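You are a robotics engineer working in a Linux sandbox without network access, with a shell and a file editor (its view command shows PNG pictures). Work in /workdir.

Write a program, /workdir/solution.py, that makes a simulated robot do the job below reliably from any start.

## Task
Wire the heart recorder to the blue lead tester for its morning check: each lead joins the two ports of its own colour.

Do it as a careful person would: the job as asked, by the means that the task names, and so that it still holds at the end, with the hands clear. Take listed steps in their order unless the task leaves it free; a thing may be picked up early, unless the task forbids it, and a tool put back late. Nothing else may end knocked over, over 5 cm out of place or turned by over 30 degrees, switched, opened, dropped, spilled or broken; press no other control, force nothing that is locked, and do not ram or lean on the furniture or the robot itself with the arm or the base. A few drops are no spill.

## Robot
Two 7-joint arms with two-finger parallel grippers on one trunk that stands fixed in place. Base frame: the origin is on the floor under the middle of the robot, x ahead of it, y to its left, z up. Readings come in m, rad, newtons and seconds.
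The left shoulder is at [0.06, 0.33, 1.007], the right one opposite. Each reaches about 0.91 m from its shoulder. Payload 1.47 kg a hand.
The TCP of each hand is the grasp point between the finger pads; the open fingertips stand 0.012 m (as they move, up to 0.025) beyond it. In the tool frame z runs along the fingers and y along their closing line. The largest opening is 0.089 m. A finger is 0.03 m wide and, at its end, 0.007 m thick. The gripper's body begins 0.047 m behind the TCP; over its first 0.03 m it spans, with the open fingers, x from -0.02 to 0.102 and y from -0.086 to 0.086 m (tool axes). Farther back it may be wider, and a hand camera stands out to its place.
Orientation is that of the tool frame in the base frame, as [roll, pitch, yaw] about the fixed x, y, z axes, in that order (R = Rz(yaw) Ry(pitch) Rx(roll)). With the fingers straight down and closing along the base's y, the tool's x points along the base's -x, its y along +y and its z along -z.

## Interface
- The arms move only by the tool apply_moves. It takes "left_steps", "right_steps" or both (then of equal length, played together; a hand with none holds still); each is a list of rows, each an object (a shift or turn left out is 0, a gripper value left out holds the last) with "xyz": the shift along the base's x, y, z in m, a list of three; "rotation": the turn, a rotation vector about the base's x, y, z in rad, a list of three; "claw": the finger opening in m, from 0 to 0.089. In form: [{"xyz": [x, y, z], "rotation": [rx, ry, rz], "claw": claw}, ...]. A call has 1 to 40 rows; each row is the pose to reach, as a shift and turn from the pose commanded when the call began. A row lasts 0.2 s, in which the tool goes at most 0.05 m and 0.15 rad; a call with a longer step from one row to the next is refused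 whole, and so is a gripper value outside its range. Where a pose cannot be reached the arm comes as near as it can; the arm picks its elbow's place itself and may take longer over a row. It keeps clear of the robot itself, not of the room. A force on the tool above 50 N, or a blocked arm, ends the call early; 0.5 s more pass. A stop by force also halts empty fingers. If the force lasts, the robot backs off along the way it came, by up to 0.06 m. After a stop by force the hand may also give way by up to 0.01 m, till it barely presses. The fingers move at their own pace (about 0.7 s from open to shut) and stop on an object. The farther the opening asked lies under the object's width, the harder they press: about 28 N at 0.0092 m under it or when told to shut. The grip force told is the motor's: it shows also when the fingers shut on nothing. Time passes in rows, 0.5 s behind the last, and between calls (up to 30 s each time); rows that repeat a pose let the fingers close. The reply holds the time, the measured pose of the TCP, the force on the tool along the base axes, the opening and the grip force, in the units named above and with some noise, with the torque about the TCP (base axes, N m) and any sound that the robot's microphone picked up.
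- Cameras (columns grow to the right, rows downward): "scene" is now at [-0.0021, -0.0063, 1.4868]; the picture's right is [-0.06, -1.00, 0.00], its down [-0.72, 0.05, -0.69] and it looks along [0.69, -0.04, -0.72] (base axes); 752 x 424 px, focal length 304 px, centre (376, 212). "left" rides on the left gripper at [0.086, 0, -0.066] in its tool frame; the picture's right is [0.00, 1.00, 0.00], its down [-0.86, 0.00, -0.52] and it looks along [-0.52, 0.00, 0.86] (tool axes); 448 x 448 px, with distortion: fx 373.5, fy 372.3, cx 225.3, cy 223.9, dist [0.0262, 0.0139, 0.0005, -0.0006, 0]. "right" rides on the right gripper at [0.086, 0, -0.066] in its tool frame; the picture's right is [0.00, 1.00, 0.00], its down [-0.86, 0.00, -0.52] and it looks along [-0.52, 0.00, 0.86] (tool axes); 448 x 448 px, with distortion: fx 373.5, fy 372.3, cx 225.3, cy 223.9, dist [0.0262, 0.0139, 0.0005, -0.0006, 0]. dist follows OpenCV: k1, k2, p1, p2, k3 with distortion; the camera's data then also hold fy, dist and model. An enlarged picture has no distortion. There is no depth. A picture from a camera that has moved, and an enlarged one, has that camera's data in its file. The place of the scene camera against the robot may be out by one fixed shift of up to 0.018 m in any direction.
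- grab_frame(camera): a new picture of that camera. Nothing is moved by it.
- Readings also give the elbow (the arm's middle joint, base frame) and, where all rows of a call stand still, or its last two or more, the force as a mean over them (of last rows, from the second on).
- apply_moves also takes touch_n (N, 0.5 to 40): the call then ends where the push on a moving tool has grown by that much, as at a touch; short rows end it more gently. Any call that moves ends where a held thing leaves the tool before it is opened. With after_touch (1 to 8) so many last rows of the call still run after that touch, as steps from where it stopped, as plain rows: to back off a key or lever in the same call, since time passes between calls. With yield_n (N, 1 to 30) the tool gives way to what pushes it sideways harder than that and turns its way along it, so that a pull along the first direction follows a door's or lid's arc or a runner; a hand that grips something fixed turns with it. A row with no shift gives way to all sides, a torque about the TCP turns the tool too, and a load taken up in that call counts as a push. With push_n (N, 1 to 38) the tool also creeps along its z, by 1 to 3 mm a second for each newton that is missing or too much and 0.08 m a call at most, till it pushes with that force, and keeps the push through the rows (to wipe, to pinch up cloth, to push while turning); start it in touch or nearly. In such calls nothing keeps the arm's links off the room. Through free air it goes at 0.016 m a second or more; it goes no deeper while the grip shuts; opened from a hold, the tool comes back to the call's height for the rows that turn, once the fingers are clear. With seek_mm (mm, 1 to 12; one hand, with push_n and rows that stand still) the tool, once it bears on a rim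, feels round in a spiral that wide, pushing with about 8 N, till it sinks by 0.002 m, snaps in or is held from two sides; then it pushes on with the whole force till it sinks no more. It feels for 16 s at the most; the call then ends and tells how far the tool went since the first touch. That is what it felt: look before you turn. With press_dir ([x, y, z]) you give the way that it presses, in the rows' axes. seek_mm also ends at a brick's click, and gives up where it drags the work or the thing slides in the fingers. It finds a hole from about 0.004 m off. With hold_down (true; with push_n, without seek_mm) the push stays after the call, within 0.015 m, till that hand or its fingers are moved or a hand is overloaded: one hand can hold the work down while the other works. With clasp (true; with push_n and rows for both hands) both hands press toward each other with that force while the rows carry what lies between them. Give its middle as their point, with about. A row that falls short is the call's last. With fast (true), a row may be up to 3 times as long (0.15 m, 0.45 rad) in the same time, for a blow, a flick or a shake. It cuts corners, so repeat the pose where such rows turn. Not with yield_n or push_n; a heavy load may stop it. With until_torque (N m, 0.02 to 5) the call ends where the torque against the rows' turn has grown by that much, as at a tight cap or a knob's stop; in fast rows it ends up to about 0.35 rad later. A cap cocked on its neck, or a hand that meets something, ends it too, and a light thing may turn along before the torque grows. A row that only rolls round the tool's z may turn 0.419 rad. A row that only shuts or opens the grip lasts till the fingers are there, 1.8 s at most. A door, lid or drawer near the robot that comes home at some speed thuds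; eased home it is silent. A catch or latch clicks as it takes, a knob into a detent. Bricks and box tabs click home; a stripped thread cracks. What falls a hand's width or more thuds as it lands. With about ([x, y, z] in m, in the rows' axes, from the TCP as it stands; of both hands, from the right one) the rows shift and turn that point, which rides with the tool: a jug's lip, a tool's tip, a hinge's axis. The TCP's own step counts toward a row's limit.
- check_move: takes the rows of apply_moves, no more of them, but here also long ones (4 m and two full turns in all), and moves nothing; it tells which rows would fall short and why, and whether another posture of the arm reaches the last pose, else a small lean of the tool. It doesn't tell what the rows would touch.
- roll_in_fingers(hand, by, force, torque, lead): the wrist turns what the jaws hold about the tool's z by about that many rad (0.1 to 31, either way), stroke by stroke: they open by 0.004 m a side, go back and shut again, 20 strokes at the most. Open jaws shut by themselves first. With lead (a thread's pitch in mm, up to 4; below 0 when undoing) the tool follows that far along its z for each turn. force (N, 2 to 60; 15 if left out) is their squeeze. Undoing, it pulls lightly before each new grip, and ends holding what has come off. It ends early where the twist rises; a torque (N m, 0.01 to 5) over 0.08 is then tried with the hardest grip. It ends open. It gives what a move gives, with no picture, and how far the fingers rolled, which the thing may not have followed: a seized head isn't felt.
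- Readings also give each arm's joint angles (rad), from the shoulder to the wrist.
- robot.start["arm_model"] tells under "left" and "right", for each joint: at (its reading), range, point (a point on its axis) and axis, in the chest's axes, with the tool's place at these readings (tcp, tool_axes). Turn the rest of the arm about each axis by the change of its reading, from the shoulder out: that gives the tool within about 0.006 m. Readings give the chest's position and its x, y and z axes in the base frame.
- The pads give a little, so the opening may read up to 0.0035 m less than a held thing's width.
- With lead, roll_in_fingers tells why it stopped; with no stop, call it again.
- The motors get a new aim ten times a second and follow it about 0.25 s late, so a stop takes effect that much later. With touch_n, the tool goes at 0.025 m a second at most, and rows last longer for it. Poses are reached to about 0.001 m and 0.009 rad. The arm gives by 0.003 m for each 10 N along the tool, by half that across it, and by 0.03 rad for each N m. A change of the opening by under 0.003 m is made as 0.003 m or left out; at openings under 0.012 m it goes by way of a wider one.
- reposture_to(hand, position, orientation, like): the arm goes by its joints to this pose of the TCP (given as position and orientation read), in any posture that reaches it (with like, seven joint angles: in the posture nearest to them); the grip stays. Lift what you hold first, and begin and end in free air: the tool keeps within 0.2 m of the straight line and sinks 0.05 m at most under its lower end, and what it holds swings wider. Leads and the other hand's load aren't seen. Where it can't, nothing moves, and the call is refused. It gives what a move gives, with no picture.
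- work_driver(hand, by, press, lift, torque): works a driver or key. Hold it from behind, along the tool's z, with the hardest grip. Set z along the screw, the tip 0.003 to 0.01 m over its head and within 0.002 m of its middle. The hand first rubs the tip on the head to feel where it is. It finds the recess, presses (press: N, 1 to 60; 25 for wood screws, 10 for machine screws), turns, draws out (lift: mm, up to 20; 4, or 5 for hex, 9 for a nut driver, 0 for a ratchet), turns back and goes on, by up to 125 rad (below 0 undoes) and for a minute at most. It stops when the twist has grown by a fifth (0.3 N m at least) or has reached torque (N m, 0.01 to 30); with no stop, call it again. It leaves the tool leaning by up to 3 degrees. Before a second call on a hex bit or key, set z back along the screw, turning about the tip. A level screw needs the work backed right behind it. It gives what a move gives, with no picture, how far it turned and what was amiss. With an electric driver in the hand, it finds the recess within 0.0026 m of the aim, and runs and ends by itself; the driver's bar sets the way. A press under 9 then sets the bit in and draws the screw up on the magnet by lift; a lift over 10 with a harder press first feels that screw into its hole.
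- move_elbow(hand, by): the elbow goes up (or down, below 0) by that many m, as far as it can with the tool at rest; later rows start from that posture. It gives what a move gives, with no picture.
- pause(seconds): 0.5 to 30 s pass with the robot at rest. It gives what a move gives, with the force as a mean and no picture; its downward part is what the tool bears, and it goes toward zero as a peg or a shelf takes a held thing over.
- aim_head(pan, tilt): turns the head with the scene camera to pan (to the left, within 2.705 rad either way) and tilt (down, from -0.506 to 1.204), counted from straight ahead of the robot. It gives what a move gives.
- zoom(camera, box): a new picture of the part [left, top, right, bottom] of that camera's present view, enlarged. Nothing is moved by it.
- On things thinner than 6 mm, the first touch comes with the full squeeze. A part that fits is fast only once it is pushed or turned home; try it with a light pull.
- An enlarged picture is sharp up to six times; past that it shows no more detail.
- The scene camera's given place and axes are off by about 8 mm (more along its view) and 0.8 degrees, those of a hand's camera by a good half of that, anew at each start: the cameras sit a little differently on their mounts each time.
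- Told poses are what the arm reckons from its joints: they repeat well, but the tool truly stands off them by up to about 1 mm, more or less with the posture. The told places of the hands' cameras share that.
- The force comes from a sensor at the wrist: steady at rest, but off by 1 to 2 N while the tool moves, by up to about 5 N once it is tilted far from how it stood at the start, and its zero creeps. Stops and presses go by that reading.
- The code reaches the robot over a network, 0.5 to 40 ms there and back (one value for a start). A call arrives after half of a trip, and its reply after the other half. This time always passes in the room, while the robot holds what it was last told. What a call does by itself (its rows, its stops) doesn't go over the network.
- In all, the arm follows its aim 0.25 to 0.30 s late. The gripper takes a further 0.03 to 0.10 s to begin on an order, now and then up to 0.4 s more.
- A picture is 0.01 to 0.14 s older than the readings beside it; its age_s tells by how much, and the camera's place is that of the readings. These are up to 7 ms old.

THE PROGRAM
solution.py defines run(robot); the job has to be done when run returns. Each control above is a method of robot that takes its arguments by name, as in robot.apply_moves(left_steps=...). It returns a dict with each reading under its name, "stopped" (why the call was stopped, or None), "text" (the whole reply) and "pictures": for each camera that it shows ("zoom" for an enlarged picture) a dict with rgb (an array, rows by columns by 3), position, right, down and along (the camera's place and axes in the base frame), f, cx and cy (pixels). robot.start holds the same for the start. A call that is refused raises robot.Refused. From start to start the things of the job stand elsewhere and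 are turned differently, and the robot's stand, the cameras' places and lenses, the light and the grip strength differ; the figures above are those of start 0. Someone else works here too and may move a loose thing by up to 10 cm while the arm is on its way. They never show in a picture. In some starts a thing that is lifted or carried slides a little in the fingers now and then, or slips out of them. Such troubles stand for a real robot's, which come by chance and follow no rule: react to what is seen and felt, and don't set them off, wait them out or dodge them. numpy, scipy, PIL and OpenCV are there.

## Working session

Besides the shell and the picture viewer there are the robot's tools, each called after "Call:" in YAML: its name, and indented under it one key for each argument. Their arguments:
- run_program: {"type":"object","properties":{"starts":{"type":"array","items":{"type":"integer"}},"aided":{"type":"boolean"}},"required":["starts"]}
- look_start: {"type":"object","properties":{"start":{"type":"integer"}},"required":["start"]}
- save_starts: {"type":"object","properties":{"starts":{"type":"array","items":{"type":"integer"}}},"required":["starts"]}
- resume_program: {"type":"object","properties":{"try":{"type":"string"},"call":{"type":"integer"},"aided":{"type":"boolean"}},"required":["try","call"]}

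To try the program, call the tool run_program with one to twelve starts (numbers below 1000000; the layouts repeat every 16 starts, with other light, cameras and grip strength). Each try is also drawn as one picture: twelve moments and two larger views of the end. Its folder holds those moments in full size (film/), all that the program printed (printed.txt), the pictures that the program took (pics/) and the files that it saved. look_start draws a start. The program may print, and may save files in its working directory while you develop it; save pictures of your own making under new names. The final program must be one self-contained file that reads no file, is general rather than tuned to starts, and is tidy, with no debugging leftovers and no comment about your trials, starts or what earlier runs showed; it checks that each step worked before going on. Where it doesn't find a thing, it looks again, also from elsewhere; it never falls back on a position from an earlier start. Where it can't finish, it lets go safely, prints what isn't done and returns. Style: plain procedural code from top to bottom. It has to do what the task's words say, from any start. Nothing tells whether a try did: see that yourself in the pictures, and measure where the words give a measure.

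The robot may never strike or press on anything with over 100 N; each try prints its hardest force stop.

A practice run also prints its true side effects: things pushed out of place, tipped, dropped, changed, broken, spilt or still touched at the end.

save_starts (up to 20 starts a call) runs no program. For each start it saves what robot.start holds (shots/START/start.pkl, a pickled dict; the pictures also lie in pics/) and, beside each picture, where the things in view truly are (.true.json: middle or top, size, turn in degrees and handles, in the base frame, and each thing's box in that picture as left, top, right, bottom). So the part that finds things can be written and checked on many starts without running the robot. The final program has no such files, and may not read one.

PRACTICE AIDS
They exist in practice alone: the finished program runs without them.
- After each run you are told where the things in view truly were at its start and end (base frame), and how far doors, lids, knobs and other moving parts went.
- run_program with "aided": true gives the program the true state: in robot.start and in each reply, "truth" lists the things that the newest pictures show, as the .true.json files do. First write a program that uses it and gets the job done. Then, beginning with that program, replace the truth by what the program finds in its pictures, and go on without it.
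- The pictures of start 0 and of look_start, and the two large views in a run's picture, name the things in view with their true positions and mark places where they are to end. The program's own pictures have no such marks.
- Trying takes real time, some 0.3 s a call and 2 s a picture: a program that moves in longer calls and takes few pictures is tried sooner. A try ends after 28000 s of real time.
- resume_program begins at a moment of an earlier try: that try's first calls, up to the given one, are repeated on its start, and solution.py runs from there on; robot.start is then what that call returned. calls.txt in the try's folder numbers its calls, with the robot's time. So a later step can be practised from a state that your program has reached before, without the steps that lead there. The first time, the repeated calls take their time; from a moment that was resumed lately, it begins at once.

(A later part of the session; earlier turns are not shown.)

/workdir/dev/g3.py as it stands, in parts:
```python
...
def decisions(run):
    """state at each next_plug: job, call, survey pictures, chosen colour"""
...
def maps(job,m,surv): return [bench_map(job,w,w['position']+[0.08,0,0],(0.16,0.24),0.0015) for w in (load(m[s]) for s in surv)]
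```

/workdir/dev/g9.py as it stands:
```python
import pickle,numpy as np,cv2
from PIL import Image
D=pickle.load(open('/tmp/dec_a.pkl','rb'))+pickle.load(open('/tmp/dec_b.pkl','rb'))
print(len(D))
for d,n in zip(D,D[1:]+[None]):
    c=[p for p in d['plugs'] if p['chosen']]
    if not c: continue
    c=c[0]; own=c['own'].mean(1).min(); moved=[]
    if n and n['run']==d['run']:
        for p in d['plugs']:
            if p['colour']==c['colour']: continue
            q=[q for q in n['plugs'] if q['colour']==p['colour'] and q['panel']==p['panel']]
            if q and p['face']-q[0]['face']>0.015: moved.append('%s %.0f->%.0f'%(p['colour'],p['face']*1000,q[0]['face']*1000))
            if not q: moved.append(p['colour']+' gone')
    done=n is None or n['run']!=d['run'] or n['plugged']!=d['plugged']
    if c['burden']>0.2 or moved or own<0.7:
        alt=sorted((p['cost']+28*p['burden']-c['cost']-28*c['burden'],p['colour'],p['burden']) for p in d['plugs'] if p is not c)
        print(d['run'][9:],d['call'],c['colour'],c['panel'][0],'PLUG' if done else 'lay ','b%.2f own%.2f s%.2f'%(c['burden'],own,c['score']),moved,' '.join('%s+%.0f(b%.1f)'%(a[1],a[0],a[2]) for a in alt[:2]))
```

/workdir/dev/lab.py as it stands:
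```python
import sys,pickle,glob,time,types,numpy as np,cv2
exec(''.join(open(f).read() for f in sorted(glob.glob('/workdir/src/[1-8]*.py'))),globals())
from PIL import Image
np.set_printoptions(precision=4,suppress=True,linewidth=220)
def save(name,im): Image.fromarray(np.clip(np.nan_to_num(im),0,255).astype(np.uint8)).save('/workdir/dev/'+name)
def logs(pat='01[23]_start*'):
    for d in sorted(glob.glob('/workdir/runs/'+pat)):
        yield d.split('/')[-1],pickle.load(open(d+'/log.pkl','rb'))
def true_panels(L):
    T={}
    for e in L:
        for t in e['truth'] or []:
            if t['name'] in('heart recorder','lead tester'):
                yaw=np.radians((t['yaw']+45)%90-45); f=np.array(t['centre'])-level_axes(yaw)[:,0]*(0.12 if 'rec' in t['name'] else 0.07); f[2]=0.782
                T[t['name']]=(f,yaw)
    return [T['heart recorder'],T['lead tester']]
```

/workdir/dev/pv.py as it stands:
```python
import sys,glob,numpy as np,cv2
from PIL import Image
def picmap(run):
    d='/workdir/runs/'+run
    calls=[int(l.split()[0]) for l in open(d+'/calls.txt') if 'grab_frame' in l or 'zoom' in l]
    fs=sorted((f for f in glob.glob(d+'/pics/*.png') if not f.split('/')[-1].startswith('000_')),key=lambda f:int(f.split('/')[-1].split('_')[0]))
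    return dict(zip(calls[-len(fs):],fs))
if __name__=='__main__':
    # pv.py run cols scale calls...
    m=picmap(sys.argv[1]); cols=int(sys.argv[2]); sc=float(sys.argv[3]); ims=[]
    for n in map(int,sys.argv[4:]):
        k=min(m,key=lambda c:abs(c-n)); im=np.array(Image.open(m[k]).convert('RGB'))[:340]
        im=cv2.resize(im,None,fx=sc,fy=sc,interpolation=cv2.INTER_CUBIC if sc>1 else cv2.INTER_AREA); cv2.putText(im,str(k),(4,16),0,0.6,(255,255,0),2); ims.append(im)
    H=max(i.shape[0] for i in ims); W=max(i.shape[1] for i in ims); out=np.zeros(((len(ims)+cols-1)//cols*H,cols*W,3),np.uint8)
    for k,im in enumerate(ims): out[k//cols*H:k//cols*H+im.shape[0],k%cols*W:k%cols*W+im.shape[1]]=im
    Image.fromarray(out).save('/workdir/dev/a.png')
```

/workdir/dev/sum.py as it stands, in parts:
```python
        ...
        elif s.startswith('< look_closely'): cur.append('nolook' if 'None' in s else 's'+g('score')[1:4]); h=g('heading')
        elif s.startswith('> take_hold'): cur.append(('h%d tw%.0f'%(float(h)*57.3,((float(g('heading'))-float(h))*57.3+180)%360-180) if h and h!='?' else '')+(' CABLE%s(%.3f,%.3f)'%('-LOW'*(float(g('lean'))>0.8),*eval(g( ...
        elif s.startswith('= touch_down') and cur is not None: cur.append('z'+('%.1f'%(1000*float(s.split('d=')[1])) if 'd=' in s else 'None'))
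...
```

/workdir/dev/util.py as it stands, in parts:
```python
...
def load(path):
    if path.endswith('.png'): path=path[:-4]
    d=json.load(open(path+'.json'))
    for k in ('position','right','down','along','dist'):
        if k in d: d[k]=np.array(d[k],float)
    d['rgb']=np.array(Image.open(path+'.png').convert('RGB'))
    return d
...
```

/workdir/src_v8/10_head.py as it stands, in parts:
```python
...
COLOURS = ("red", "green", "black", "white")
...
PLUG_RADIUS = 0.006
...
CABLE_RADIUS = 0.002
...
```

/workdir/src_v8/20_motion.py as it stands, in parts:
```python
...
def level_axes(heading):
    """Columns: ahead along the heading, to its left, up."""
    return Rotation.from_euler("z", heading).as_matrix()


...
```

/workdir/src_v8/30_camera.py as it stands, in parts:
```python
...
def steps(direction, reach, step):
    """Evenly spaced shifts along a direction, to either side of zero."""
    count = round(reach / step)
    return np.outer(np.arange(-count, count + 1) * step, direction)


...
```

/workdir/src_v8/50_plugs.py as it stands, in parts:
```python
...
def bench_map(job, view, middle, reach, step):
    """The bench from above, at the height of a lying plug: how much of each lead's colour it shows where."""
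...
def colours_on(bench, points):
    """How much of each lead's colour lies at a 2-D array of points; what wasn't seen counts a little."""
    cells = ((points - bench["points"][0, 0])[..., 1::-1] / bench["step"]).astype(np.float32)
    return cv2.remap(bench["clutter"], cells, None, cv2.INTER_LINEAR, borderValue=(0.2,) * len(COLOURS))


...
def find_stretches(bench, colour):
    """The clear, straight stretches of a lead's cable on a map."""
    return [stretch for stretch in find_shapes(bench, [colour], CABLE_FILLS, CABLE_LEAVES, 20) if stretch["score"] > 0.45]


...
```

View /workdir/dev/a.png

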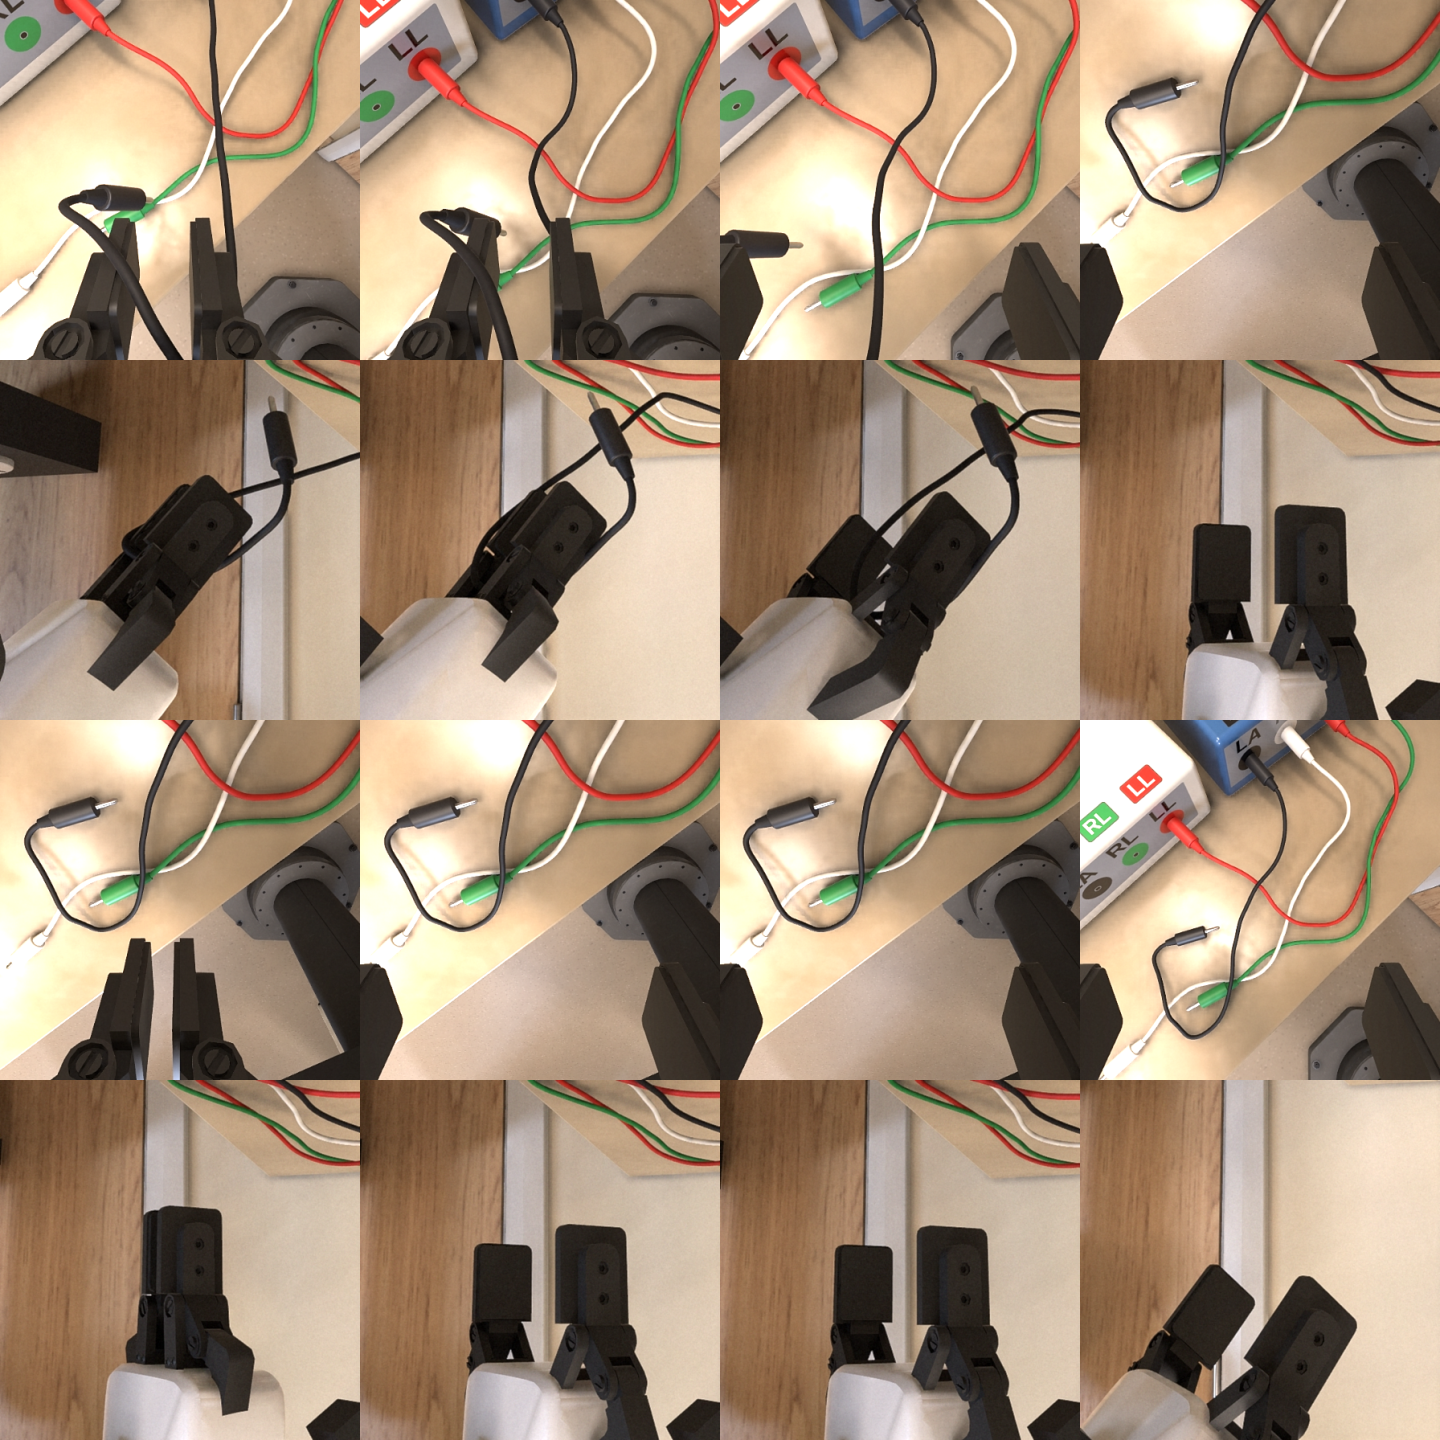

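```bash
cd /workdir/runs && grep -c 'RISE stopped' 0[34]*/log.txt | grep -v ':0'; for f in $(grep -l 'RISE stopped' 0[3]*/log.txt 04[01]*/log.txt); do echo "== $f"; grep -B12 -A3 'RISE stopped' $f | grep -v 'press\|twist' | cut -c1-220 | head -50; done; echo; echo cable grasps: ; cat 04[013]*/log.txt 03[5-9]*/log.txt 2>/dev/null | grep 'take_hold {' | grep -c 'radius:0.0020'; cat 04[013]*/log.txt 03[5-9]*/log.txt 2>/dev/null | grep -c 'take_hold {'
```

```text
043_start9008/log.txt:3
044_start9008/log.txt:1
045_start9008/log.txt:1

cable grasps:
114
518
```

```bash
cd /workdir/runs && for f in 03[5-9]*/log.txt 04[013]*/log.txt; do grep -A4 'take_hold {.*radius:0.0020' $f | tr '\n' ' ' | sed 's/> take_hold/\n/g' | grep pinch | sed -E "s|.*heading:([-0-9.]+), lean:([0-9.]+).*pinch:(\[[^]]*\]).*backwards:([A-Za-z]+).*cost:([0-9.]+)\} (#[0-9]+).*< take_hold ([a-zA-Z]+).*gap ([-0-9.]+).*|${f%/log.txt} h\1 l\2 \3 b\4 c\5 \6 \7 gap \8|" | cut -c1-160; done
```

```text
 {position:[0.6935, -0.5079, 0.7656], heading:-1.0259, lean:1.0472, opening:0.0149, pinch:[0.7008, -0.5199, 0.7402], radius:0.0020, backwards:False, clutter:0.0
035_start41 h-0.8786 l1.0472 [0.6959, -0.4501, 0.74] bFalse c20.8613 #49 loose gap 0.0032
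 {position:[0.6649, -0.236, 0.7687], heading:0.2699, lean:0.6981, opening:0.0110, pinch:[0.6693, -0.2348, 0.74], radius:0.0020, backwards:False, clutter:1.3714,
 {position:[0.6558, -0.2436, 0.7687], heading:0.1934, lean:0.6981, opening:0.0110, pinch:[0.6602, -0.2427, 0.74], radius:0.0020, backwards:False, clutter:1.0613
 {position:[0.6277, -0.2478, 0.7687], heading:0.5162, lean:0.6981, opening:0.0110, pinch:[0.6316, -0.2456, 0.74], radius:0.0020, backwards:False, clutter:2.0219
 {position:[0.6295, -0.2258, 0.7687], heading:-0.3178, lean:0.6981, opening:0.0110, pinch:[0.6338, -0.2272, 0.74], radius:0.0020, backwards:False, clutter:0.000
 {position:[0.6141, -0.2361, 0.7687], heading:-0.3147, lean:0.6981, opening:0.0110, pinch:[0.6184, -0.2375, 0.74], radius:0.0020, backwards:False, clutter:0.019
 {position:[0.6015, -0.2063, 0.7687], heading:0.0566, lean:0.6981, opening:0.0122, pinch:[0.606, -0.206, 0.74], radius:0.0020, backwards:False, clutter:4.5502, 
035_start41 h-0.6568 l0.6981 [0.6604, -0.2265, 0.74] bFalse c17.5489 #687 None gap 0.0
035_start41 h-0.7380 l0.6981 [0.6451, -0.3918, 0.74] bFalse c43.2691 #833 None gap 0.0
035_start41 h-0.6999 l0.6981 [0.6492, -0.3933, 0.74] bFalse c60.3262 #880 loose gap 0.0032
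 {position:[0.6471, -0.3885, 0.7654], heading:-0.1243, lean:1.0472, opening:0.0149, pinch:[0.661, -0.3902, 0.74], radius:0.0020, backwards:False, clutter:6.3032
 {position:[0.6456, -0.3928, 0.7654], heading:-0.2178, lean:1.0472, opening:0.0149, pinch:[0.6594, -0.3959, 0.74], radius:0.0020, backwards:False, clutter:5.887
 {position:[0.6462, -0.3794, 0.7654], heading:-0.4456, lean:1.0472, opening:0.0110, pinch:[0.6589, -0.3855, 0.74], radius:0.0020, backwards:False, clutter:1.133
035_start41 h-0.8476 l0.6981 [0.6499, -0.3977, 0.74] bFalse c87.6094 #1001 loose gap 0.0032
035_start41 h-0.8518 l0.6981 [0.656, -0.4567, 0.74] bFalse c29.9834 #1031 loose gap 0.0027
035_start41 h-0.6381 l0.6981 [0.6403, -0.4526, 0.74] bFalse c27.0000 #1058 loose gap 0.0024
035_start41 h-0.9723 l0.6981 [0.6429, -0.4872, 0.74] bFalse c13.7500 #1088 loose gap 0.0056
 {position:[0.6761, -0.0348, 0.7657], heading:1.0016, lean:1.0472, opening:0.0149, pinch:[0.6837, -0.0229, 0.7403], radius:0.0020, backwards:False, clutter:0.00
 {position:[0.6327, 0.0075, 0.7933], heading:-0.8995, lean:0.6981, opening:0.0135, pinch:[0.6355, 0.0039, 0.7646], radius:0.0020, backwards:True, clutter:0.0000
035_start52 h1.1882 l0.6981 [0.6477, -0.0762, 0.7646] bFalse c30.5906 #137 None gap 0.012
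035_start52 h1.0113 l0.6981 [0.6511, -0.0641, 0.7646] bFalse c30.9443 #172 None gap 0.014
035_start52 h1.3623 l0.6981 [0.6451, -0.0912, 0.7646] bFalse c30.7527 #207 None gap 0.0108
 {position:[0.6385, -0.0042, 0.7933], heading:-0.7063, lean:0.6981, opening:0.0149, pinch:[0.6419, -0.0071, 0.7646], radius:0.0020, backwards:True, clutter:0.00
 {position:[0.6437, -0.0606, 0.79], heading:0.7411, lean:1.0472, opening:0.0189, pinch:[0.654, -0.0511, 0.7646], radius:0.0020, backwards:False, clutter:0.0088,
 {position:[0.6424, -0.1162, 0.7933], heading:1.5815, lean:0.6981, opening:0.0110, pinch:[0.6423, -0.1116, 0.7646], radius:0.0020, backwards:False, clutter:1.11
035_start52 h1.8971 l0.6981 [0.5564, -0.0185, 0.7646] bFalse c16.0000 #433 None gap 0.0112
 {position:[0.6436, -0.1287, 0.7933], heading:1.6753, lean:0.6981, opening:0.0110, pinch:[0.6431, -0.1242, 0.7646], radius:0.0020, backwards:False, clutter:1.21
035_start52 h1.7782 l0.6981 [0.552, 0.0016, 0.7646] bFalse c13.7500 #506 None gap 0.0112
 {position:[0.6435, -0.0165, 0.7933], heading:-0.7076, lean:0.6981, opening:0.0149, pinch:[0.647, -0.0195, 0.7646], radius:0.0020, backwards:True, clutter:0.000
035_start52 h-0.9835 l0.6981 [0.6619, -0.3337, 0.7646] bFalse c15.7837 #684 None gap 0.0144
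035_start52 h-1.1752 l0.6981 [0.6583, -0.3162, 0.7646] bFalse c16.6959 #717 None gap 0.0127
035_start52 h-1.2581 l0.6981 [0.6332, -0.1774, 0.7646] bFalse c16.0046 #751 None gap 0.0116
035_start52 h-1.4707 l0.6981 [0.6531, -0.2945, 0.7646] bFalse c19.0000 #890 None gap 0.0108
035_start52 h-1.1782 l0.6981 [0.6295, -0.1552, 0.7646] bFalse c20.7721 #924 None gap 0.0137
035_start52 h-1.6411 l0.6981 [0.6571, -0.2726, 0.7646] bFalse c26.1002 #959 None gap 0.0123
035_start52 h-1.1757 l0.6981 [0.6381, -0.1898, 0.7646] bFalse c17.1282 #993 None gap 0.014
035_start52 h-0.9896 l0.6981 [0.6621, -0.3334, 0.7646] bFalse c30.7837 #1028 None gap 0.0144
035_start52 h-1.2151 l0.6981 [0.5731, -0.1496, 0.7646] bFalse c16.0000 #1061 None gap 0.0108
035_start52 h-1.2560 l0.6981 [0.6332, -0.1774, 0.7646] bFalse c30.9532 #1096 None gap 0.0123
035_start52 h-1.4241 l0.6981 [0.6691, -0.2479, 0.7646] bFalse c31.7139 #1131 None gap 0.0192
035_start52 h-1.0140 l0.6981 [0.6303, -0.1359, 0.7646] bFalse c29.5498 #1165 None gap 0.0189
035_start52 h-1.2554 l0.6981 [0.5802, -0.1627, 0.7646] bFalse c15.7500 #1200 None gap 0.0104
035_start52 h-1.1734 l0.6981 [0.6572, -0.3128, 0.7646] bFalse c32.4459 #1235 None gap 0.012
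035_start52 h-1.2126 l0.6981 [0.6382, -0.1911, 0.7646] bFalse c32.1282 #1373 None gap 0.0137
035_start52 h-1.4893 l0.6981 [0.5654, -0.1203, 0.7646] bFalse c20.5000 #1408 None gap 0.0104
035_start52 h-1.6532 l0.6981 [0.6762, -0.23, 0.7646] bFalse c35.3029 #1443 None gap 0.014
 {position:[0.6472, -0.3139, 0.7687], heading:-0.7856, lean:0.6981, opening:0.0167, pinch:[0.6504, -0.3171, 0.74], radius:0.0020, backwards:False, clutter:0.000
 {position:[0.652, -0.4121, 0.7687], heading:-0.7398, lean:0.6981, opening:0.0189, pinch:[0.6554, -0.4151, 0.74], radius:0.0020, backwards:False, clutter:0.0000
035_start55 h-0.8816 l1.0472 [0.6566, -0.3835, 0.74] bFalse c23.6927 #99 loose gap 0.0023
 {position:[0.6503, 0.0847, 0.7686], heading:0.7944, lean:0.6981, opening:0.0189, pinch:[0.6534, 0.0879, 0.7399], radius:0.0020, backwards:False, clutter:0.4396
 {position:[0.6498, 0.0695, 0.7654], heading:0.4756, lean:1.0472, opening:0.0189, pinch:[0.6623, 0.0759, 0.74], radius:0.0020, backwards:False, clutter:0.0233, 
036_start57 h-0.8688 l1.0472 [0.6995, -0.456, 0.7402] bFalse c24.6693 #70 loose gap 0.0036
037_start47 h1.2191 l0.6981 [0.5663, -0.0258, 0.7412] bFalse c44.5941 #12 loose gap 0.0029
038_start54 h-0.9026 l1.0472 [0.6571, -0.2434, 0.7408] bFalse c20.6107 #45 loose gap 0.0025
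038_start54 h1.3471 l0.6981 [0.6174, 0.0803, 0.7408] bFalse c21.3985 #503 loose gap 0.0055
 {position:[0.6495, 0.0843, 0.7688], heading:0.7880, lean:0.6981, opening:0.0189, pinch:[0.6527, 0.0875, 0.7401], radius:0.0020, backwards:False, clutter:0.3180
038_start60 h-0.3625 l0.6981 [0.6802, -0.256, 0.7401] bFalse c19.4608 #790 None gap 0.0108
038_start60 h-0.5227 l0.6981 [0.6777, -0.2762, 0.7401] bFalse c18.7500 #908 None gap 0.0108
 {position:[0.6637, -0.25, 0.7688], heading:-0.6266, lean:0.6981, opening:0.0110, pinch:[0.6673, -0.2527, 0.7401], radius:0.0020, backwards:False, clutter:0.000
 {position:[0.648, -0.238, 0.7688], heading:-0.8924, lean:0.6981, opening:0.0110, pinch:[0.6508, -0.2415, 0.7401], radius:0.0020, backwards:False, clutter:0.000
 {position:[0.6381, -0.231, 0.7688], heading:-1.1371, lean:0.6981, opening:0.0110, pinch:[0.64, -0.2351, 0.7401], radius:0.0020, backwards:False, clutter:0.0000
 {position:[0.6414, -0.2026, 0.7688], heading:-1.4112, lean:0.6981, opening:0.0110, pinch:[0.6421, -0.207, 0.7401], radius:0.0020, backwards:False, clutter:1.27
 {position:[0.6503, -0.2357, 0.7656], heading:-0.2820, lean:1.0472, opening:0.0122, pinch:[0.6638, -0.2396, 0.7401], radius:0.0020, backwards:False, clutter:1.2
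 {position:[0.6209, -0.1736, 0.7688], heading:-1.2015, lean:0.6981, opening:0.0110, pinch:[0.6225, -0.1778, 0.7401], radius:0.0020, backwards:False, clutter:0.0
038_start60 h-0.2286 l1.0472 [0.6541, -0.208, 0.7401] bFalse c24.4275 #1284 None gap 0.0
 {position:[0.6883, -0.5284, 0.7655], heading:-1.0313, lean:1.0472, opening:0.0189, pinch:[0.6955, -0.5405, 0.74], radius:0.0020, backwards:False, clutter:0.007
 {position:[0.6528, -0.1675, 0.7689], heading:-0.0595, lean:0.6981, opening:0.0110, pinch:[0.6573, -0.1677, 0.7402], radius:0.0020, backwards:True, clutter:0.00
 {position:[0.6602, -0.1228, 0.7656], heading:-0.0075, lean:1.0472, opening:0.0189, pinch:[0.6742, -0.1229, 0.7402], radius:0.0020, backwards:False, clutter:0.0
 {position:[0.6501, -0.1227, 0.7689], heading:1.4734, lean:0.6981, opening:0.0110, pinch:[0.6505, -0.1182, 0.7402], radius:0.0020, backwards:True, clutter:7.203
040_start48 h-0.7982 l0.6981 [0.6407, -0.2236, 0.7399] bFalse c20.5196 #44 loose gap 0.002
 {position:[0.6484, 0.105, 0.7654], heading:1.0078, lean:1.0472, opening:0.0135, pinch:[0.6559, 0.1169, 0.7399], radius:0.0020, backwards:False, clutter:0.0103,
040_start50 h-0.7708 l0.6981 [0.6308, -0.3582, 0.7407] bFalse c17.2558 #460 loose gap 0.0021
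 {position:[0.6488, 0.0869, 0.7691], heading:0.7562, lean:0.6981, opening:0.0189, pinch:[0.6521, 0.09, 0.7403], radius:0.0020, backwards:False, clutter:1.3709, 
041_start116 h-2.1415 l0.6981 [0.619, -0.2551, 0.7404] bFalse c17.2837 #689 loose gap 0.0016
 {position:[0.6963, -0.3473, 0.7655], heading:-0.1859, lean:1.0472, opening:0.0189, pinch:[0.7101, -0.3499, 0.7401], radius:0.0020, backwards:False, clutter:0.0
 {position:[0.6391, -0.0897, 0.7688], heading:0.3931, lean:0.6981, opening:0.0189, pinch:[0.6433, -0.088, 0.7401], radius:0.0020, backwards:False, clutter:0.004
041_start53 h1.5454 l0.6981 [0.6016, -0.0676, 0.7401] bFalse c48.2372 #498 loose gap 0.002
041_start53 h0.9629 l0.6981 [0.6196, -0.0595, 0.7401] bFalse c26.8424 #535 loose gap 0.0036
041_start53 h0.9662 l0.6981 [0.6174, -0.0464, 0.7401] bFalse c24.2218 #566 None gap 0.0
041_start53 h0.9181 l0.6981 [0.6175, -0.0424, 0.7401] bFalse c40.1065 #591 None gap 0.0
 {position:[0.5709, -0.1297, 0.7688], heading:1.7082, lean:0.6981, opening:0.0110, pinch:[0.5703, -0.1252, 0.7401], radius:0.0020, backwards:False, clutter:0.00
041_start53 h1.1134 l0.6981 [0.6043, -0.0813, 0.7401] bFalse c48.5038 #675 loose gap 0.0024
 {position:[0.5684, -0.0921, 0.7688], heading:0.0768, lean:0.6981, opening:0.0135, pinch:[0.5729, -0.0918, 0.7401], radius:0.0020, backwards:False, clutter:2.35
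041_start53 h0.4615 l0.6981 [0.5923, -0.0796, 0.7401] bFalse c24.4599 #753 loose gap 0.0032
041_start53 h0.4888 l0.6981 [0.6239, -0.0671, 0.7401] bFalse c34.6459 #787 loose gap 0.0024
041_start56 h0.9232 l0.6981 [0.703, -0.1362, 0.74] bFalse c15.7715 #144 loose gap 0.0029
 {position:[0.6741, -0.0315, 0.7657], heading:1.0947, lean:1.0472, opening:0.0135, pinch:[0.6805, -0.019, 0.7403], radius:0.0020, backwards:False, clutter:0.000
 {position:[0.6092, -0.0312, 0.7658], heading:0.6949, lean:1.0472, opening:0.0110, pinch:[0.62, -0.0222, 0.7404], radius:0.0020, backwards:False, clutter:0.2558
 {position:[0.6098, -0.0492, 0.7691], heading:0.5790, lean:0.6981, opening:0.0110, pinch:[0.6136, -0.0467, 0.7404], radius:0.0020, backwards:False, clutter:2.55
 {position:[0.59, -0.0606, 0.7691], heading:0.7152, lean:0.6981, opening:0.0122, pinch:[0.5935, -0.0577, 0.7404], radius:0.0020, backwards:False, clutter:3.6678
041_start62 h1.1235 l0.6981 [0.5881, -0.071, 0.7404] bFalse c50.9110 #581 loose gap 0.0026
 {position:[0.6125, -0.0464, 0.7658], heading:0.3678, lean:1.0472, opening:0.0110, pinch:[0.6256, -0.0413, 0.7404], radius:0.0020, backwards:False, clutter:8.32
041_start62 h0.7753 l0.6981 [0.6029, -0.0389, 0.7404] bFalse c40.1531 #669 None gap 0.0003
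041_start62 h0.6320 l0.6981 [0.6072, -0.0321, 0.7404] bTrue c80.9358 #700 None gap 0.0
041_start62 h0.9530 l0.6981 [0.5963, -0.0397, 0.7404] bFalse c68.0514 #731 None gap 0.0
 {position:[0.6061, -0.0248, 0.7658], heading:0.3063, lean:1.0472, opening:0.0110, pinch:[0.6195, -0.0206, 0.7404], radius:0.0020, backwards:False, clutter:0.89
041_start62 h1.5091 l0.6981 [0.5853, -0.0944, 0.7404] bFalse c54.7953 #795 loose gap 0.0023
041_start62 h0.7821 l0.6981 [0.576, -0.074, 0.7404] bFalse c37.6171 #886 None gap 0.0
 {position:[0.5629, -0.0916, 0.7691], heading:1.2807, lean:0.6981, opening:0.0122, pinch:[0.5642, -0.0873, 0.7404], radius:0.0020, backwards:False, clutter:0.00
 {position:[0.6343, -0.0867, 0.7691], heading:0.6382, lean:0.6981, opening:0.0122, pinch:[0.6379, -0.0841, 0.7404], radius:0.0020, backwards:False, clutter:0.00
041_start70 h-0.9600 l1.0472 [0.6525, -0.2325, 0.7402] bFalse c20.5006 #46 loose gap 0.002
 {position:[0.6487, -0.3119, 0.7685], heading:-0.8249, lean:0.6981, opening:0.0167, pinch:[0.6518, -0.3153, 0.7398], radius:0.0020, backwards:False, clutter:0.0
041_start71 h-0.8524 l1.0472 [0.6609, -0.3282, 0.7398] bFalse c22.7302 #79 loose gap 0.002
041_start71 h0.6912 l0.6981 [0.6356, -0.1057, 0.7398] bFalse c26.7492 #548 None gap 0.0
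 {position:[0.6139, -0.1143, 0.7685], heading:0.1635, lean:0.6981, opening:0.0122, pinch:[0.6184, -0.1136, 0.7398], radius:0.0020, backwards:False, clutter:4.19
041_start71 h0.7459 l0.6981 [0.6371, -0.0929, 0.7398] bFalse c25.8416 #606 loose gap 0.0025
 {position:[0.578, -0.1202, 0.7685], heading:0.1157, lean:0.6981, opening:0.0110, pinch:[0.5825, -0.1197, 0.7398], radius:0.0020, backwards:False, clutter:2.786
 {position:[0.5672, -0.1459, 0.7685], heading:0.8081, lean:0.6981, opening:0.0110, pinch:[0.5703, -0.1426, 0.7398], radius:0.0020, backwards:False, clutter:0.97
041_start89 h-0.8821 l1.0472 [0.6975, -0.4523, 0.7413] bFalse c21.1056 #58 loose gap 0.0032
041_start89 h-1.1426 l0.6981 [0.6209, -0.3998, 0.7413] bFalse c16.0000 #593 loose gap 0.0025
 {position:[0.682, -0.3352, 0.7659], heading:-0.1254, lean:1.0472, opening:0.0167, pinch:[0.6959, -0.337, 0.7404], radius:0.0020, backwards:False, clutter:0.000
043_start9008 h-0.9480 l0.6981 [0.6405, -0.2219, 0.7409] bFalse c20.1065 #44 loose gap 0.0023
043_start9008 h-0.7610 l0.6981 [0.6111, -0.0118, 0.7409] bFalse c25.0000 #421 loose gap 0.002
```

```bash
cd /workdir/dev && nproc && cat g3.py | head -40; R=($(cd ../runs; ls -d 040_* 041_* 043_*)); (timeout 560 python3 g8.py a ${R[@]:0:10} & timeout 560 python3 g8.py b ${R[@]:10} & wait); python3 g9.py
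```

```text
2
from lab import *
from c3 import load
from pv import picmap
import re,copy
START=pickle.load(open('/workdir/shots/0/start.pkl','rb'))
def decisions(run):
    """state at each next_plug: job, call, survey pictures, chosen colour"""
    d='/workdir/runs/'+run; job=pickle.load(open(d+'/job.pkl','rb')); m=picmap(run); L=open(d+'/log.txt').read().split('\n')
    st=[l for l in L if l.startswith('  state')][1]; P=re.findall(r'middle:(\[[^\]]*\]), heading:([-\d.]+)',st)
    for p,(mi,h) in zip(job['panels'],P): p['middle']=np.array(eval(mi)); p['heading']=float(h); p['plugged']={}
    job.update(robot=types.SimpleNamespace(start=START),reply=START,tried=[],goes=[],device=None,hang=0.023,plugs=[])
    col=None; pan=None; surv=[]
    for i,l in enumerate(L):
        if l.startswith('> survey') and not L[i-1].startswith('= loose'): surv=[]
        if re.match(r'  pic \d+',l): surv.append(int(l.split()[-1]))
        r=re.search(r'= refit_panel .*middle:(\[[^\]]*\]), heading:([-\d.]+), name:(\w+)',l)
        if r: pan=[p for p in job['panels'] if p['name']==r[3]][0]; pan['middle']=np.array(eval(r[1])); pan['heading']=float(r[2])
        if '< plug_in True' in l: pan['plugged'][col]=True; job['device']=pan
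        r=re.search(r'= next_plug \[\{colour:(\w+), middle:(\[[^\]]*\])',l)
        if r: col=r[1]; yield job,list(surv),m,col,np.array(eval(r[2]))
        if l.startswith('END'): yield job,list(surv),m,None,None
def maps(job,m,surv): return [bench_map(job,w,w['position']+[0.08,0,0],(0.16,0.24),0.0015) for w in (load(m[s]) for s in surv)]
240
100 299 black r PLUG b0.36 own0.96 s0.69 [] black+11(b0.0) red+13(b0.0)
100 458 white t lay  b1.00 own0.96 s0.62 [] red+-0(b0.0) green+3(b0.0)
48 170 white t PLUG b0.29 own1.00 s0.63 [] red+12(b0.0) black+16(b0.0)
48 346 black r lay  b0.07 own0.56 s0.46 [] red+14(b0.0) green+39(b0.7)
48 376 red r lay  b0.21 own1.00 s0.70 [] green+24(b0.9) black+31(b0.0)
48 526 green r PLUG b1.00 own0.54 s0.64 [] white+1(b0.3)
49 281 red r lay  b0.64 own1.00 s0.59 [] green+3(b0.0) black+25(b0.0)
49 311 red r PLUG b0.79 own1.00 s0.77 [] white+23(b0.0) green+29(b1.0)
50 457 black t lay  b1.00 own1.00 s0.68 [] green+12(b0.0)
76 190 green r PLUG b0.29 own1.00 s0.76 [] black+17(b0.0) white+24(b0.3)
76 252 black r PLUG b0.00 own0.69 s0.48 [] white+8(b0.3) black+52(b0.8)
76 315 white r PLUG b1.00 own0.97 s0.52 [] black+26(b0.8) red+29(b0.0)
76 378 black t lay  b0.36 own1.00 s0.62 [] white+14(b0.0) red+27(b0.0)
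79 436 red r PLUG b0.21 own1.00 s0.74 [] black+8(b0.0) white+47(b0.6)
79 560 white r PLUG b0.43 own1.00 s0.73 [] 
116 330 black r PLUG b0.29 own0.95 s0.66 [] black+11(b0.0) red+15(b0.0)
116 494 white t PLUG b1.00 own1.00 s0.61 ['red 45->16'] red+0(b0.0) green+3(b0.0)
53 106 black t PLUG b0.79 own0.97 s0.66 [] red+-21(b0.0) green+1(b0.0)
53 161 white t PLUG b0.50 own1.00 s0.55 [] red+6(b0.0) black+12(b0.0)
53 282 green t PLUG b0.43 own1.00 s0.78 [] red+22(b0.0) black+47(b0.0)
53 344 red r PLUG b0.00 own0.76 s0.59 ['black 75->9'] green+27(b0.0) black+43(b0.0)
53 488 black r lay  b0.86 own0.28 s0.24 [] green+-6(b0.0) white+26(b0.0)
53 531 black r lay  b0.57 own0.41 s0.51 [] green+10(b0.0) white+42(b0.0)
53 562 black r lay  b0.57 own0.55 s0.62 [] green+9(b0.0) white+42(b0.0)
53 587 black r lay  b0.71 own0.92 s0.73 [] green+5(b0.0) white+38(b0.0)
53 612 black r lay  b0.64 own0.60 s0.59 [] green+8(b0.0) white+40(b0.0)
56 446 white t lay  b0.36 own1.00 s0.69 [] red+9(b0.0) green+34(b0.0)
56 475 white t PLUG b0.64 own1.00 s0.80 [] red+3(b0.0) green+28(b0.0)
58 165 black t PLUG b0.50 own0.97 s0.72 [] black+14(b0.0) red+27(b0.0)
58 438 red r lay  b0.43 own1.00 s0.54 [] black+10(b0.0) white+16(b0.0)
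48 170 white t PLUG b0.29 own1.00 s0.63 [] red+12(b0.0) black+16(b0.0)
48 346 black r lay  b0.07 own0.56 s0.46 [] red+14(b0.0) green+39(b0.7)
48 376 red r lay  b0.21 own1.00 s0.70 [] green+24(b0.9) black+31(b0.0)
48 526 green r PLUG b1.00 own0.54 s0.64 [] white+1(b0.3)
50 457 black t lay  b1.00 own1.00 s0.68 [] green+12(b0.0)
79 436 red r PLUG b0.21 own1.00 s0.74 [] black+8(b0.0) white+47(b0.6)
79 560 white r PLUG b0.43 own1.00 s0.73 [] 
53 106 black t PLUG b0.79 own0.97 s0.66 [] red+-21(b0.0) green+1(b0.0)
53 161 white t PLUG b0.50 own1.00 s0.55 [] red+6(b0.0) black+12(b0.0)
53 282 green t PLUG b0.43 own1.00 s0.78 [] red+22(b0.0) black+47(b0.0)
53 344 red r PLUG b0.00 own0.76 s0.59 ['black 75->9'] green+27(b0.0) black+43(b0.0)
53 488 black r lay  b0.86 own0.28 s0.24 [] green+-6(b0.0) white+26(b0.0)
53 531 black r lay  b0.57 own0.41 s0.51 [] green+10(b0.0) white+42(b0.0)
53 562 black r lay  b0.57 own0.55 s0.62 [] green+9(b0.0) white+42(b0.0)
53 587 black r lay  b0.71 own0.92 s0.73 [] green+5(b0.0) white+38(b0.0)
53 612 black r lay  b0.64 own0.60 s0.59 [] green+8(b0.0) white+40(b0.0)
58 165 black t PLUG b0.50 own0.97 s0.72 [] black+14(b0.0) red+27(b0.0)
58 438 red r lay  b0.43 own1.00 s0.54 [] black+10(b0.0) white+16(b0.0)
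61 305 green t PLUG b0.43 own1.00 s0.66 [] red+22(b0.0) green+26(b0.0)
67 193 red t PLUG b0.29 own1.00 s0.61 [] red+43(b0.1) green+55(b0.0)
67 317 red r PLUG b0.50 own1.00 s0.68 [] green+37(b1.0) black+39(b0.0)
67 378 black r lay  b1.00 own0.89 s0.67 [] green+-17(b1.0) white+-6(b0.0)
67 503 black r PLUG b0.57 own0.92 s0.59 [] white+11(b0.0)
71 70 black t lay  b0.00 own0.70 s0.33 [] white+0(b0.0) white+5(b0.3)
71 264 red t PLUG b0.64 own1.00 s0.62 [] white+13(b0.0) red+19(b0.0)
71 419 green r PLUG b0.57 own1.00 s0.76 [] red+6(b0.8) white+45(b0.0)
71 479 red r PLUG b0.79 own1.00 s0.71 [] white+22(b0.0) black+33(b0.8)
71 542 white r lay  b0.64 own1.00 s0.68 [] black+33(b0.9)
71 568 white r lay  b0.64 own1.00 s0.58 [] black+34(b0.9)
71 602 black r lay  b0.86 own0.90 s0.65 [] white+-6(b0.5)
71 632 white r lay  b0.71 own1.00 s0.54 [] black+18(b0.5)
71 705 black r lay  b1.00 own0.91 s0.60 [] white+-8(b0.0)
71 739 black r lay  b0.57 own1.00 s0.78 [] white+4(b0.0)
92 260 white r PLUG b0.93 own0.91 s0.48 [] black+11(b0.3) white+30(b0.0)Traceback (most recent call last):
  File "/workdir/dev/g8.py", line 9, in <module>
    B=maps(job,m,surv); job['plugs']=loose_plugs(job,B)
  File "/workdir/dev/g3.py", line 22, in maps
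    def maps(job,m,surv): return [bench_map(job,w,w['position']+[0.08,0,0],(0.16,0.24),0.0015) for w in (load(m[s]) for s in surv)]
                                                                                                        ^^^^^^^^^^^^^^^^^^^^^^^^^^
  File "/workdir/dev/g3.py", line 22, in <genexpr>
    def maps(job,m,surv): return [bench_map(job,w,w['position']+[0.08,0,0],(0.16,0.24),0.0015) for w in (load(m[s]) for s in surv)]
                                                                                                              ~^^^
KeyError: 534
```

```bash
cd /workdir/dev && cat > i3.py <<'EOF'
from g3 import *
def along_sight(bench, points, height):
    eye = bench["view"]["position"]
    return eye + (points - eye) * (eye[2] - height) / (eye[2] - points[..., 2:])
def sweep(job, benches, stretch):
    heights = job['bench'] + CABLE_RADIUS + np.arange(0, 0.07, 0.002)
    line = stretch["middle"] + steps(level_axes(stretch["heading"])[:, 0], 0.006, 0.002)
    points = along_sight(stretch['bench'], line, heights[:, None, None])
    S=np.array([colours_on(b, along_sight(b, points, job['bench'] + PLUG_RADIUS))[..., COLOURS.index(stretch['colour'])].mean(1) for b in benches if b is not stretch['bench']])
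    return points[:, 3], S
OUT=[]
for run in sys.argv[2:]:
    d='/workdir/runs/'+run; L=open(d+'/log.txt').read().split('\n')
    idx=[i for i,l in enumerate(L) if l.startswith('= next_plug')]
    for n,(job,surv,m,col,mid) in enumerate(decisions(run)):
        if col is None: break
        seg=L[idx[n]:idx[n+1] if n+1<len(idx) else None]
        k=next((i for i,l in enumerate(seg) if 'take_hold {' in l),None)
        if k is None or 'radius:0.0020' not in seg[k] or any(s not in m for s in surv): continue
        pinch=np.array(eval(re.search(r'pinch:(\[[^\]]*\])',seg[k])[1])); res=next(l for l in seg if '< take_hold' in l).split()[-1]; gap=next(l for l in seg if ' gap ' in l).split()[-1]
        close=[int(l.split()[-1]) for l in seg[:k] if l.strip().startswith('pic')]
        B=maps(job,m,surv); C=[bench_map(job,load(m[c]),mid,(0.09,0.09),0.001) for c in close if c in m]
        best=None
        for b in C+B:
            for s in find_stretches(b,col):
                e=np.linalg.norm((along_sight(b,s['middle'],job['bench']+CABLE_RADIUS)-pinch)[:2])
                if best is None or e<best[0]: best=e,s
        if best is None: continue
        e,s=best; P,S=sweep(job,([s['bench']] if s['bench']['step']<0.0012 else C[-1:])+B,s); T=S.mean(0); j=np.argmax(T-0.005*np.arange(len(T)))
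        off=(P[j]-P[0])@level_axes(s['heading'])[:,1]
        print(run[9:],surv[-1],col,res,gap,'match %.1f'%(e*1000),'fine' if s['bench']['step']<0.0012 else 'coarse','h %d side %.1f'%(2*j,off*1000),'T0 %.2f Tj %.2f'%(T[0],T[j]),''.join(str(min(9,int(t*10))) for t in T),flush=True)
EOF
R=($(cd ../runs; ls -d 040_* 041_* 043_start9008)); (timeout 560 python3 i3.py a ${R[@]:0:10} > o1.txt 2>&1 & timeout 560 python3 i3.py b ${R[@]:10} > o2.txt 2>&1 & wait); cat o1.txt o2.txt
```

```text
48 41 black loose 0.002 match 0.0 fine h 6 side -0.0 T0 0.26 Tj 0.55 24554211000000000000000000000000000
48 346 black loose 0.002 match 0.0 fine h 2 side 0.0 T0 0.54 Tj 0.61 56543221111111111111111111111111111
50 457 black loose 0.0021 match 0.0 fine h 2 side -0.0 T0 0.59 Tj 0.63 56543333333333333333333333333222110
76 65 black loose 0.0032 match 0.9 fine h 10 side 0.1 T0 0.09 Tj 0.67 01356665544332221111111111111111111
116 686 red loose 0.0016 match 0.1 fine h 2 side -0.1 T0 0.55 Tj 0.57 55543333333333333333333333333222211
53 69 red loose 0.0024 match 0.0 fine h 6 side -0.2 T0 0.27 Tj 0.47 23444442111111111111111111111122222
53 450 black loose 0.002 match 0.0 coarse h 0 side 0.0 T0 0.48 Tj 0.48 44211111111111111111111111111111111
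53 488 black loose 0.002 match 0.0 coarse h 20 side -4.7 T0 0.16 Tj 0.32 11112222333332222111111111111111111
53 531 black loose 0.0036 match 0.0 coarse h 6 side -2.9 T0 0.08 Tj 0.17 00111000000000000000000000000000000
53 562 black None 0.0 match 0.0 fine h 6 side 0.1 T0 0.11 Tj 0.51 12355322211110000000000000000000000
53 587 black None 0.0 match 0.1 fine h 4 side 0.0 T0 0.32 Tj 0.51 34542222111100000000000000000000000
53 612 black loose 0.0024 match 0.0 coarse h 4 side -0.9 T0 0.51 Tj 0.55 55554432222222222222222233333333222
53 666 black loose 0.0024 match 0.0 coarse h 0 side 0.0 T0 0.57 Tj 0.57 55443322222222111111111111111111111
53 706 black loose 0.0028 match 0.1 coarse h 20 side -1.9 T0 0.05 Tj 0.36 00000000123211111111122112111111111
53 744 black loose 0.0032 match 0.1 fine h 8 side 2.0 T0 0.05 Tj 0.16 00011110000000000000000000000000000
53 778 black loose 0.0024 match 0.1 coarse h 8 side -4.1 T0 0.08 Tj 0.53 01245100000000001111111111111111111
56 141 black loose 0.0029 match 0.2 fine h 4 side 0.0 T0 0.62 Tj 0.70 66666544444333333333222111111111111
58 344 black loose 0.0021 match 0.0 fine h 4 side 0.0 T0 0.35 Tj 0.64 35664322222221110000000001111111111
62 426 black loose 0.0026 match 0.1 coarse h 26 side 0.2 T0 0.13 Tj 0.43 11111111111234421111111111111111111
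62 475 black loose 0.0033 match 0.0 coarse h 32 side -14.4 T0 0.11 Tj 0.41 11111111111222344322222211111111111
62 527 black None 0.0 match 0.1 coarse h 10 side -4.2 T0 0.17 Tj 0.25 11122222111111111111111111111111111
62 572 black loose 0.0026 match 0.1 coarse h 4 side -1.8 T0 0.31 Tj 0.46 33443222111111111111111111111111111
62 624 black loose 0.002 match 0.0 coarse h 12 side -5.2 T0 0.11 Tj 0.25 11111222211111111111111111111111111
62 659 black None 0.0003 match 0.0 coarse h 0 side 0.0 T0 0.33 Tj 0.33 32211111111111111111111111111111111
62 690 black None 0.0 match 0.0 coarse h 0 side 0.0 T0 0.23 Tj 0.23 22111111111111111111111111111111111
62 721 black None 0.0 match 0.1 coarse h 2 side -0.8 T0 0.18 Tj 0.21 12111111111111111111111111111111111
62 752 black None 0.0 match 0.0 coarse h 0 side 0.0 T0 0.22 Tj 0.22 21111111111111111111111111111111111
62 785 black loose 0.0023 match 0.1 coarse h 0 side 0.0 T0 0.47 Tj 0.47 44433333333222221111111111111111111
62 882 black None 0.0 match 0.0 coarse h 0 side 0.0 T0 0.13 Tj 0.13 11111111111111111111111111111111111
62 908 black loose 0.0026 match 0.0 coarse h 18 side -5.7 T0 0.10 Tj 0.17 01111111111111111111111111111111111
62 949 black loose 0.0069 match 0.0 fine h 16 side 0.0 T0 0.03 Tj 0.58 00001134543222111000000000000000000
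70 43 black loose 0.002 match 0.1 fine h 4 side -0.0 T0 0.28 Tj 0.54 24542110000000000000000000000112222
71 46 black None 0.0008 match 0.1 fine h 0 side 0.0 T0 0.35 Tj 0.35 32110000000000000000000000000000000
71 70 black loose 0.002 match 0.1 fine h 2 side -0.0 T0 0.44 Tj 0.52 45443332221100000000000111111222222
71 542 white None 0.0 match 0.1 coarse h 0 side 0.0 T0 0.47 Tj 0.47 44432111111111111111111111111111111
71 568 white loose 0.0028 match 0.0 coarse h 2 side -0.7 T0 0.16 Tj 0.19 11111111111111111111111111111111111
71 602 black loose 0.0025 match 0.0 coarse h 4 side -1.6 T0 0.31 Tj 0.59 35541000000000000000000000000000000
71 632 white loose 0.0028 match 0.0 coarse h 6 side 1.4 T0 0.13 Tj 0.46 11344431111111111111111111111111111
71 739 black loose 0.0025 match 0.6 fine h 2 side 0.1 T0 0.43 Tj 0.51 45432221222212122122111111111111110
89 49 black loose 0.0032 match 3.0 fine h 24 side -5.9 T0 0.12 Tj 0.63 11122334555666655554433322110000000
89 588 white loose 0.0025 match 0.0 fine h 20 side -1.3 T0 0.13 Tj 0.62 11123345556666554433222222233221110
9008 41 black loose 0.0023 match 0.1 fine h 6 side -0.0 T0 0.29 Tj 0.66 24665321000000000000000000000000000
9008 418 black loose 0.002 match 1.5 fine h 46 side -5.1 T0 0.10 Tj 0.41 11111111111122222222233432211111111
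```

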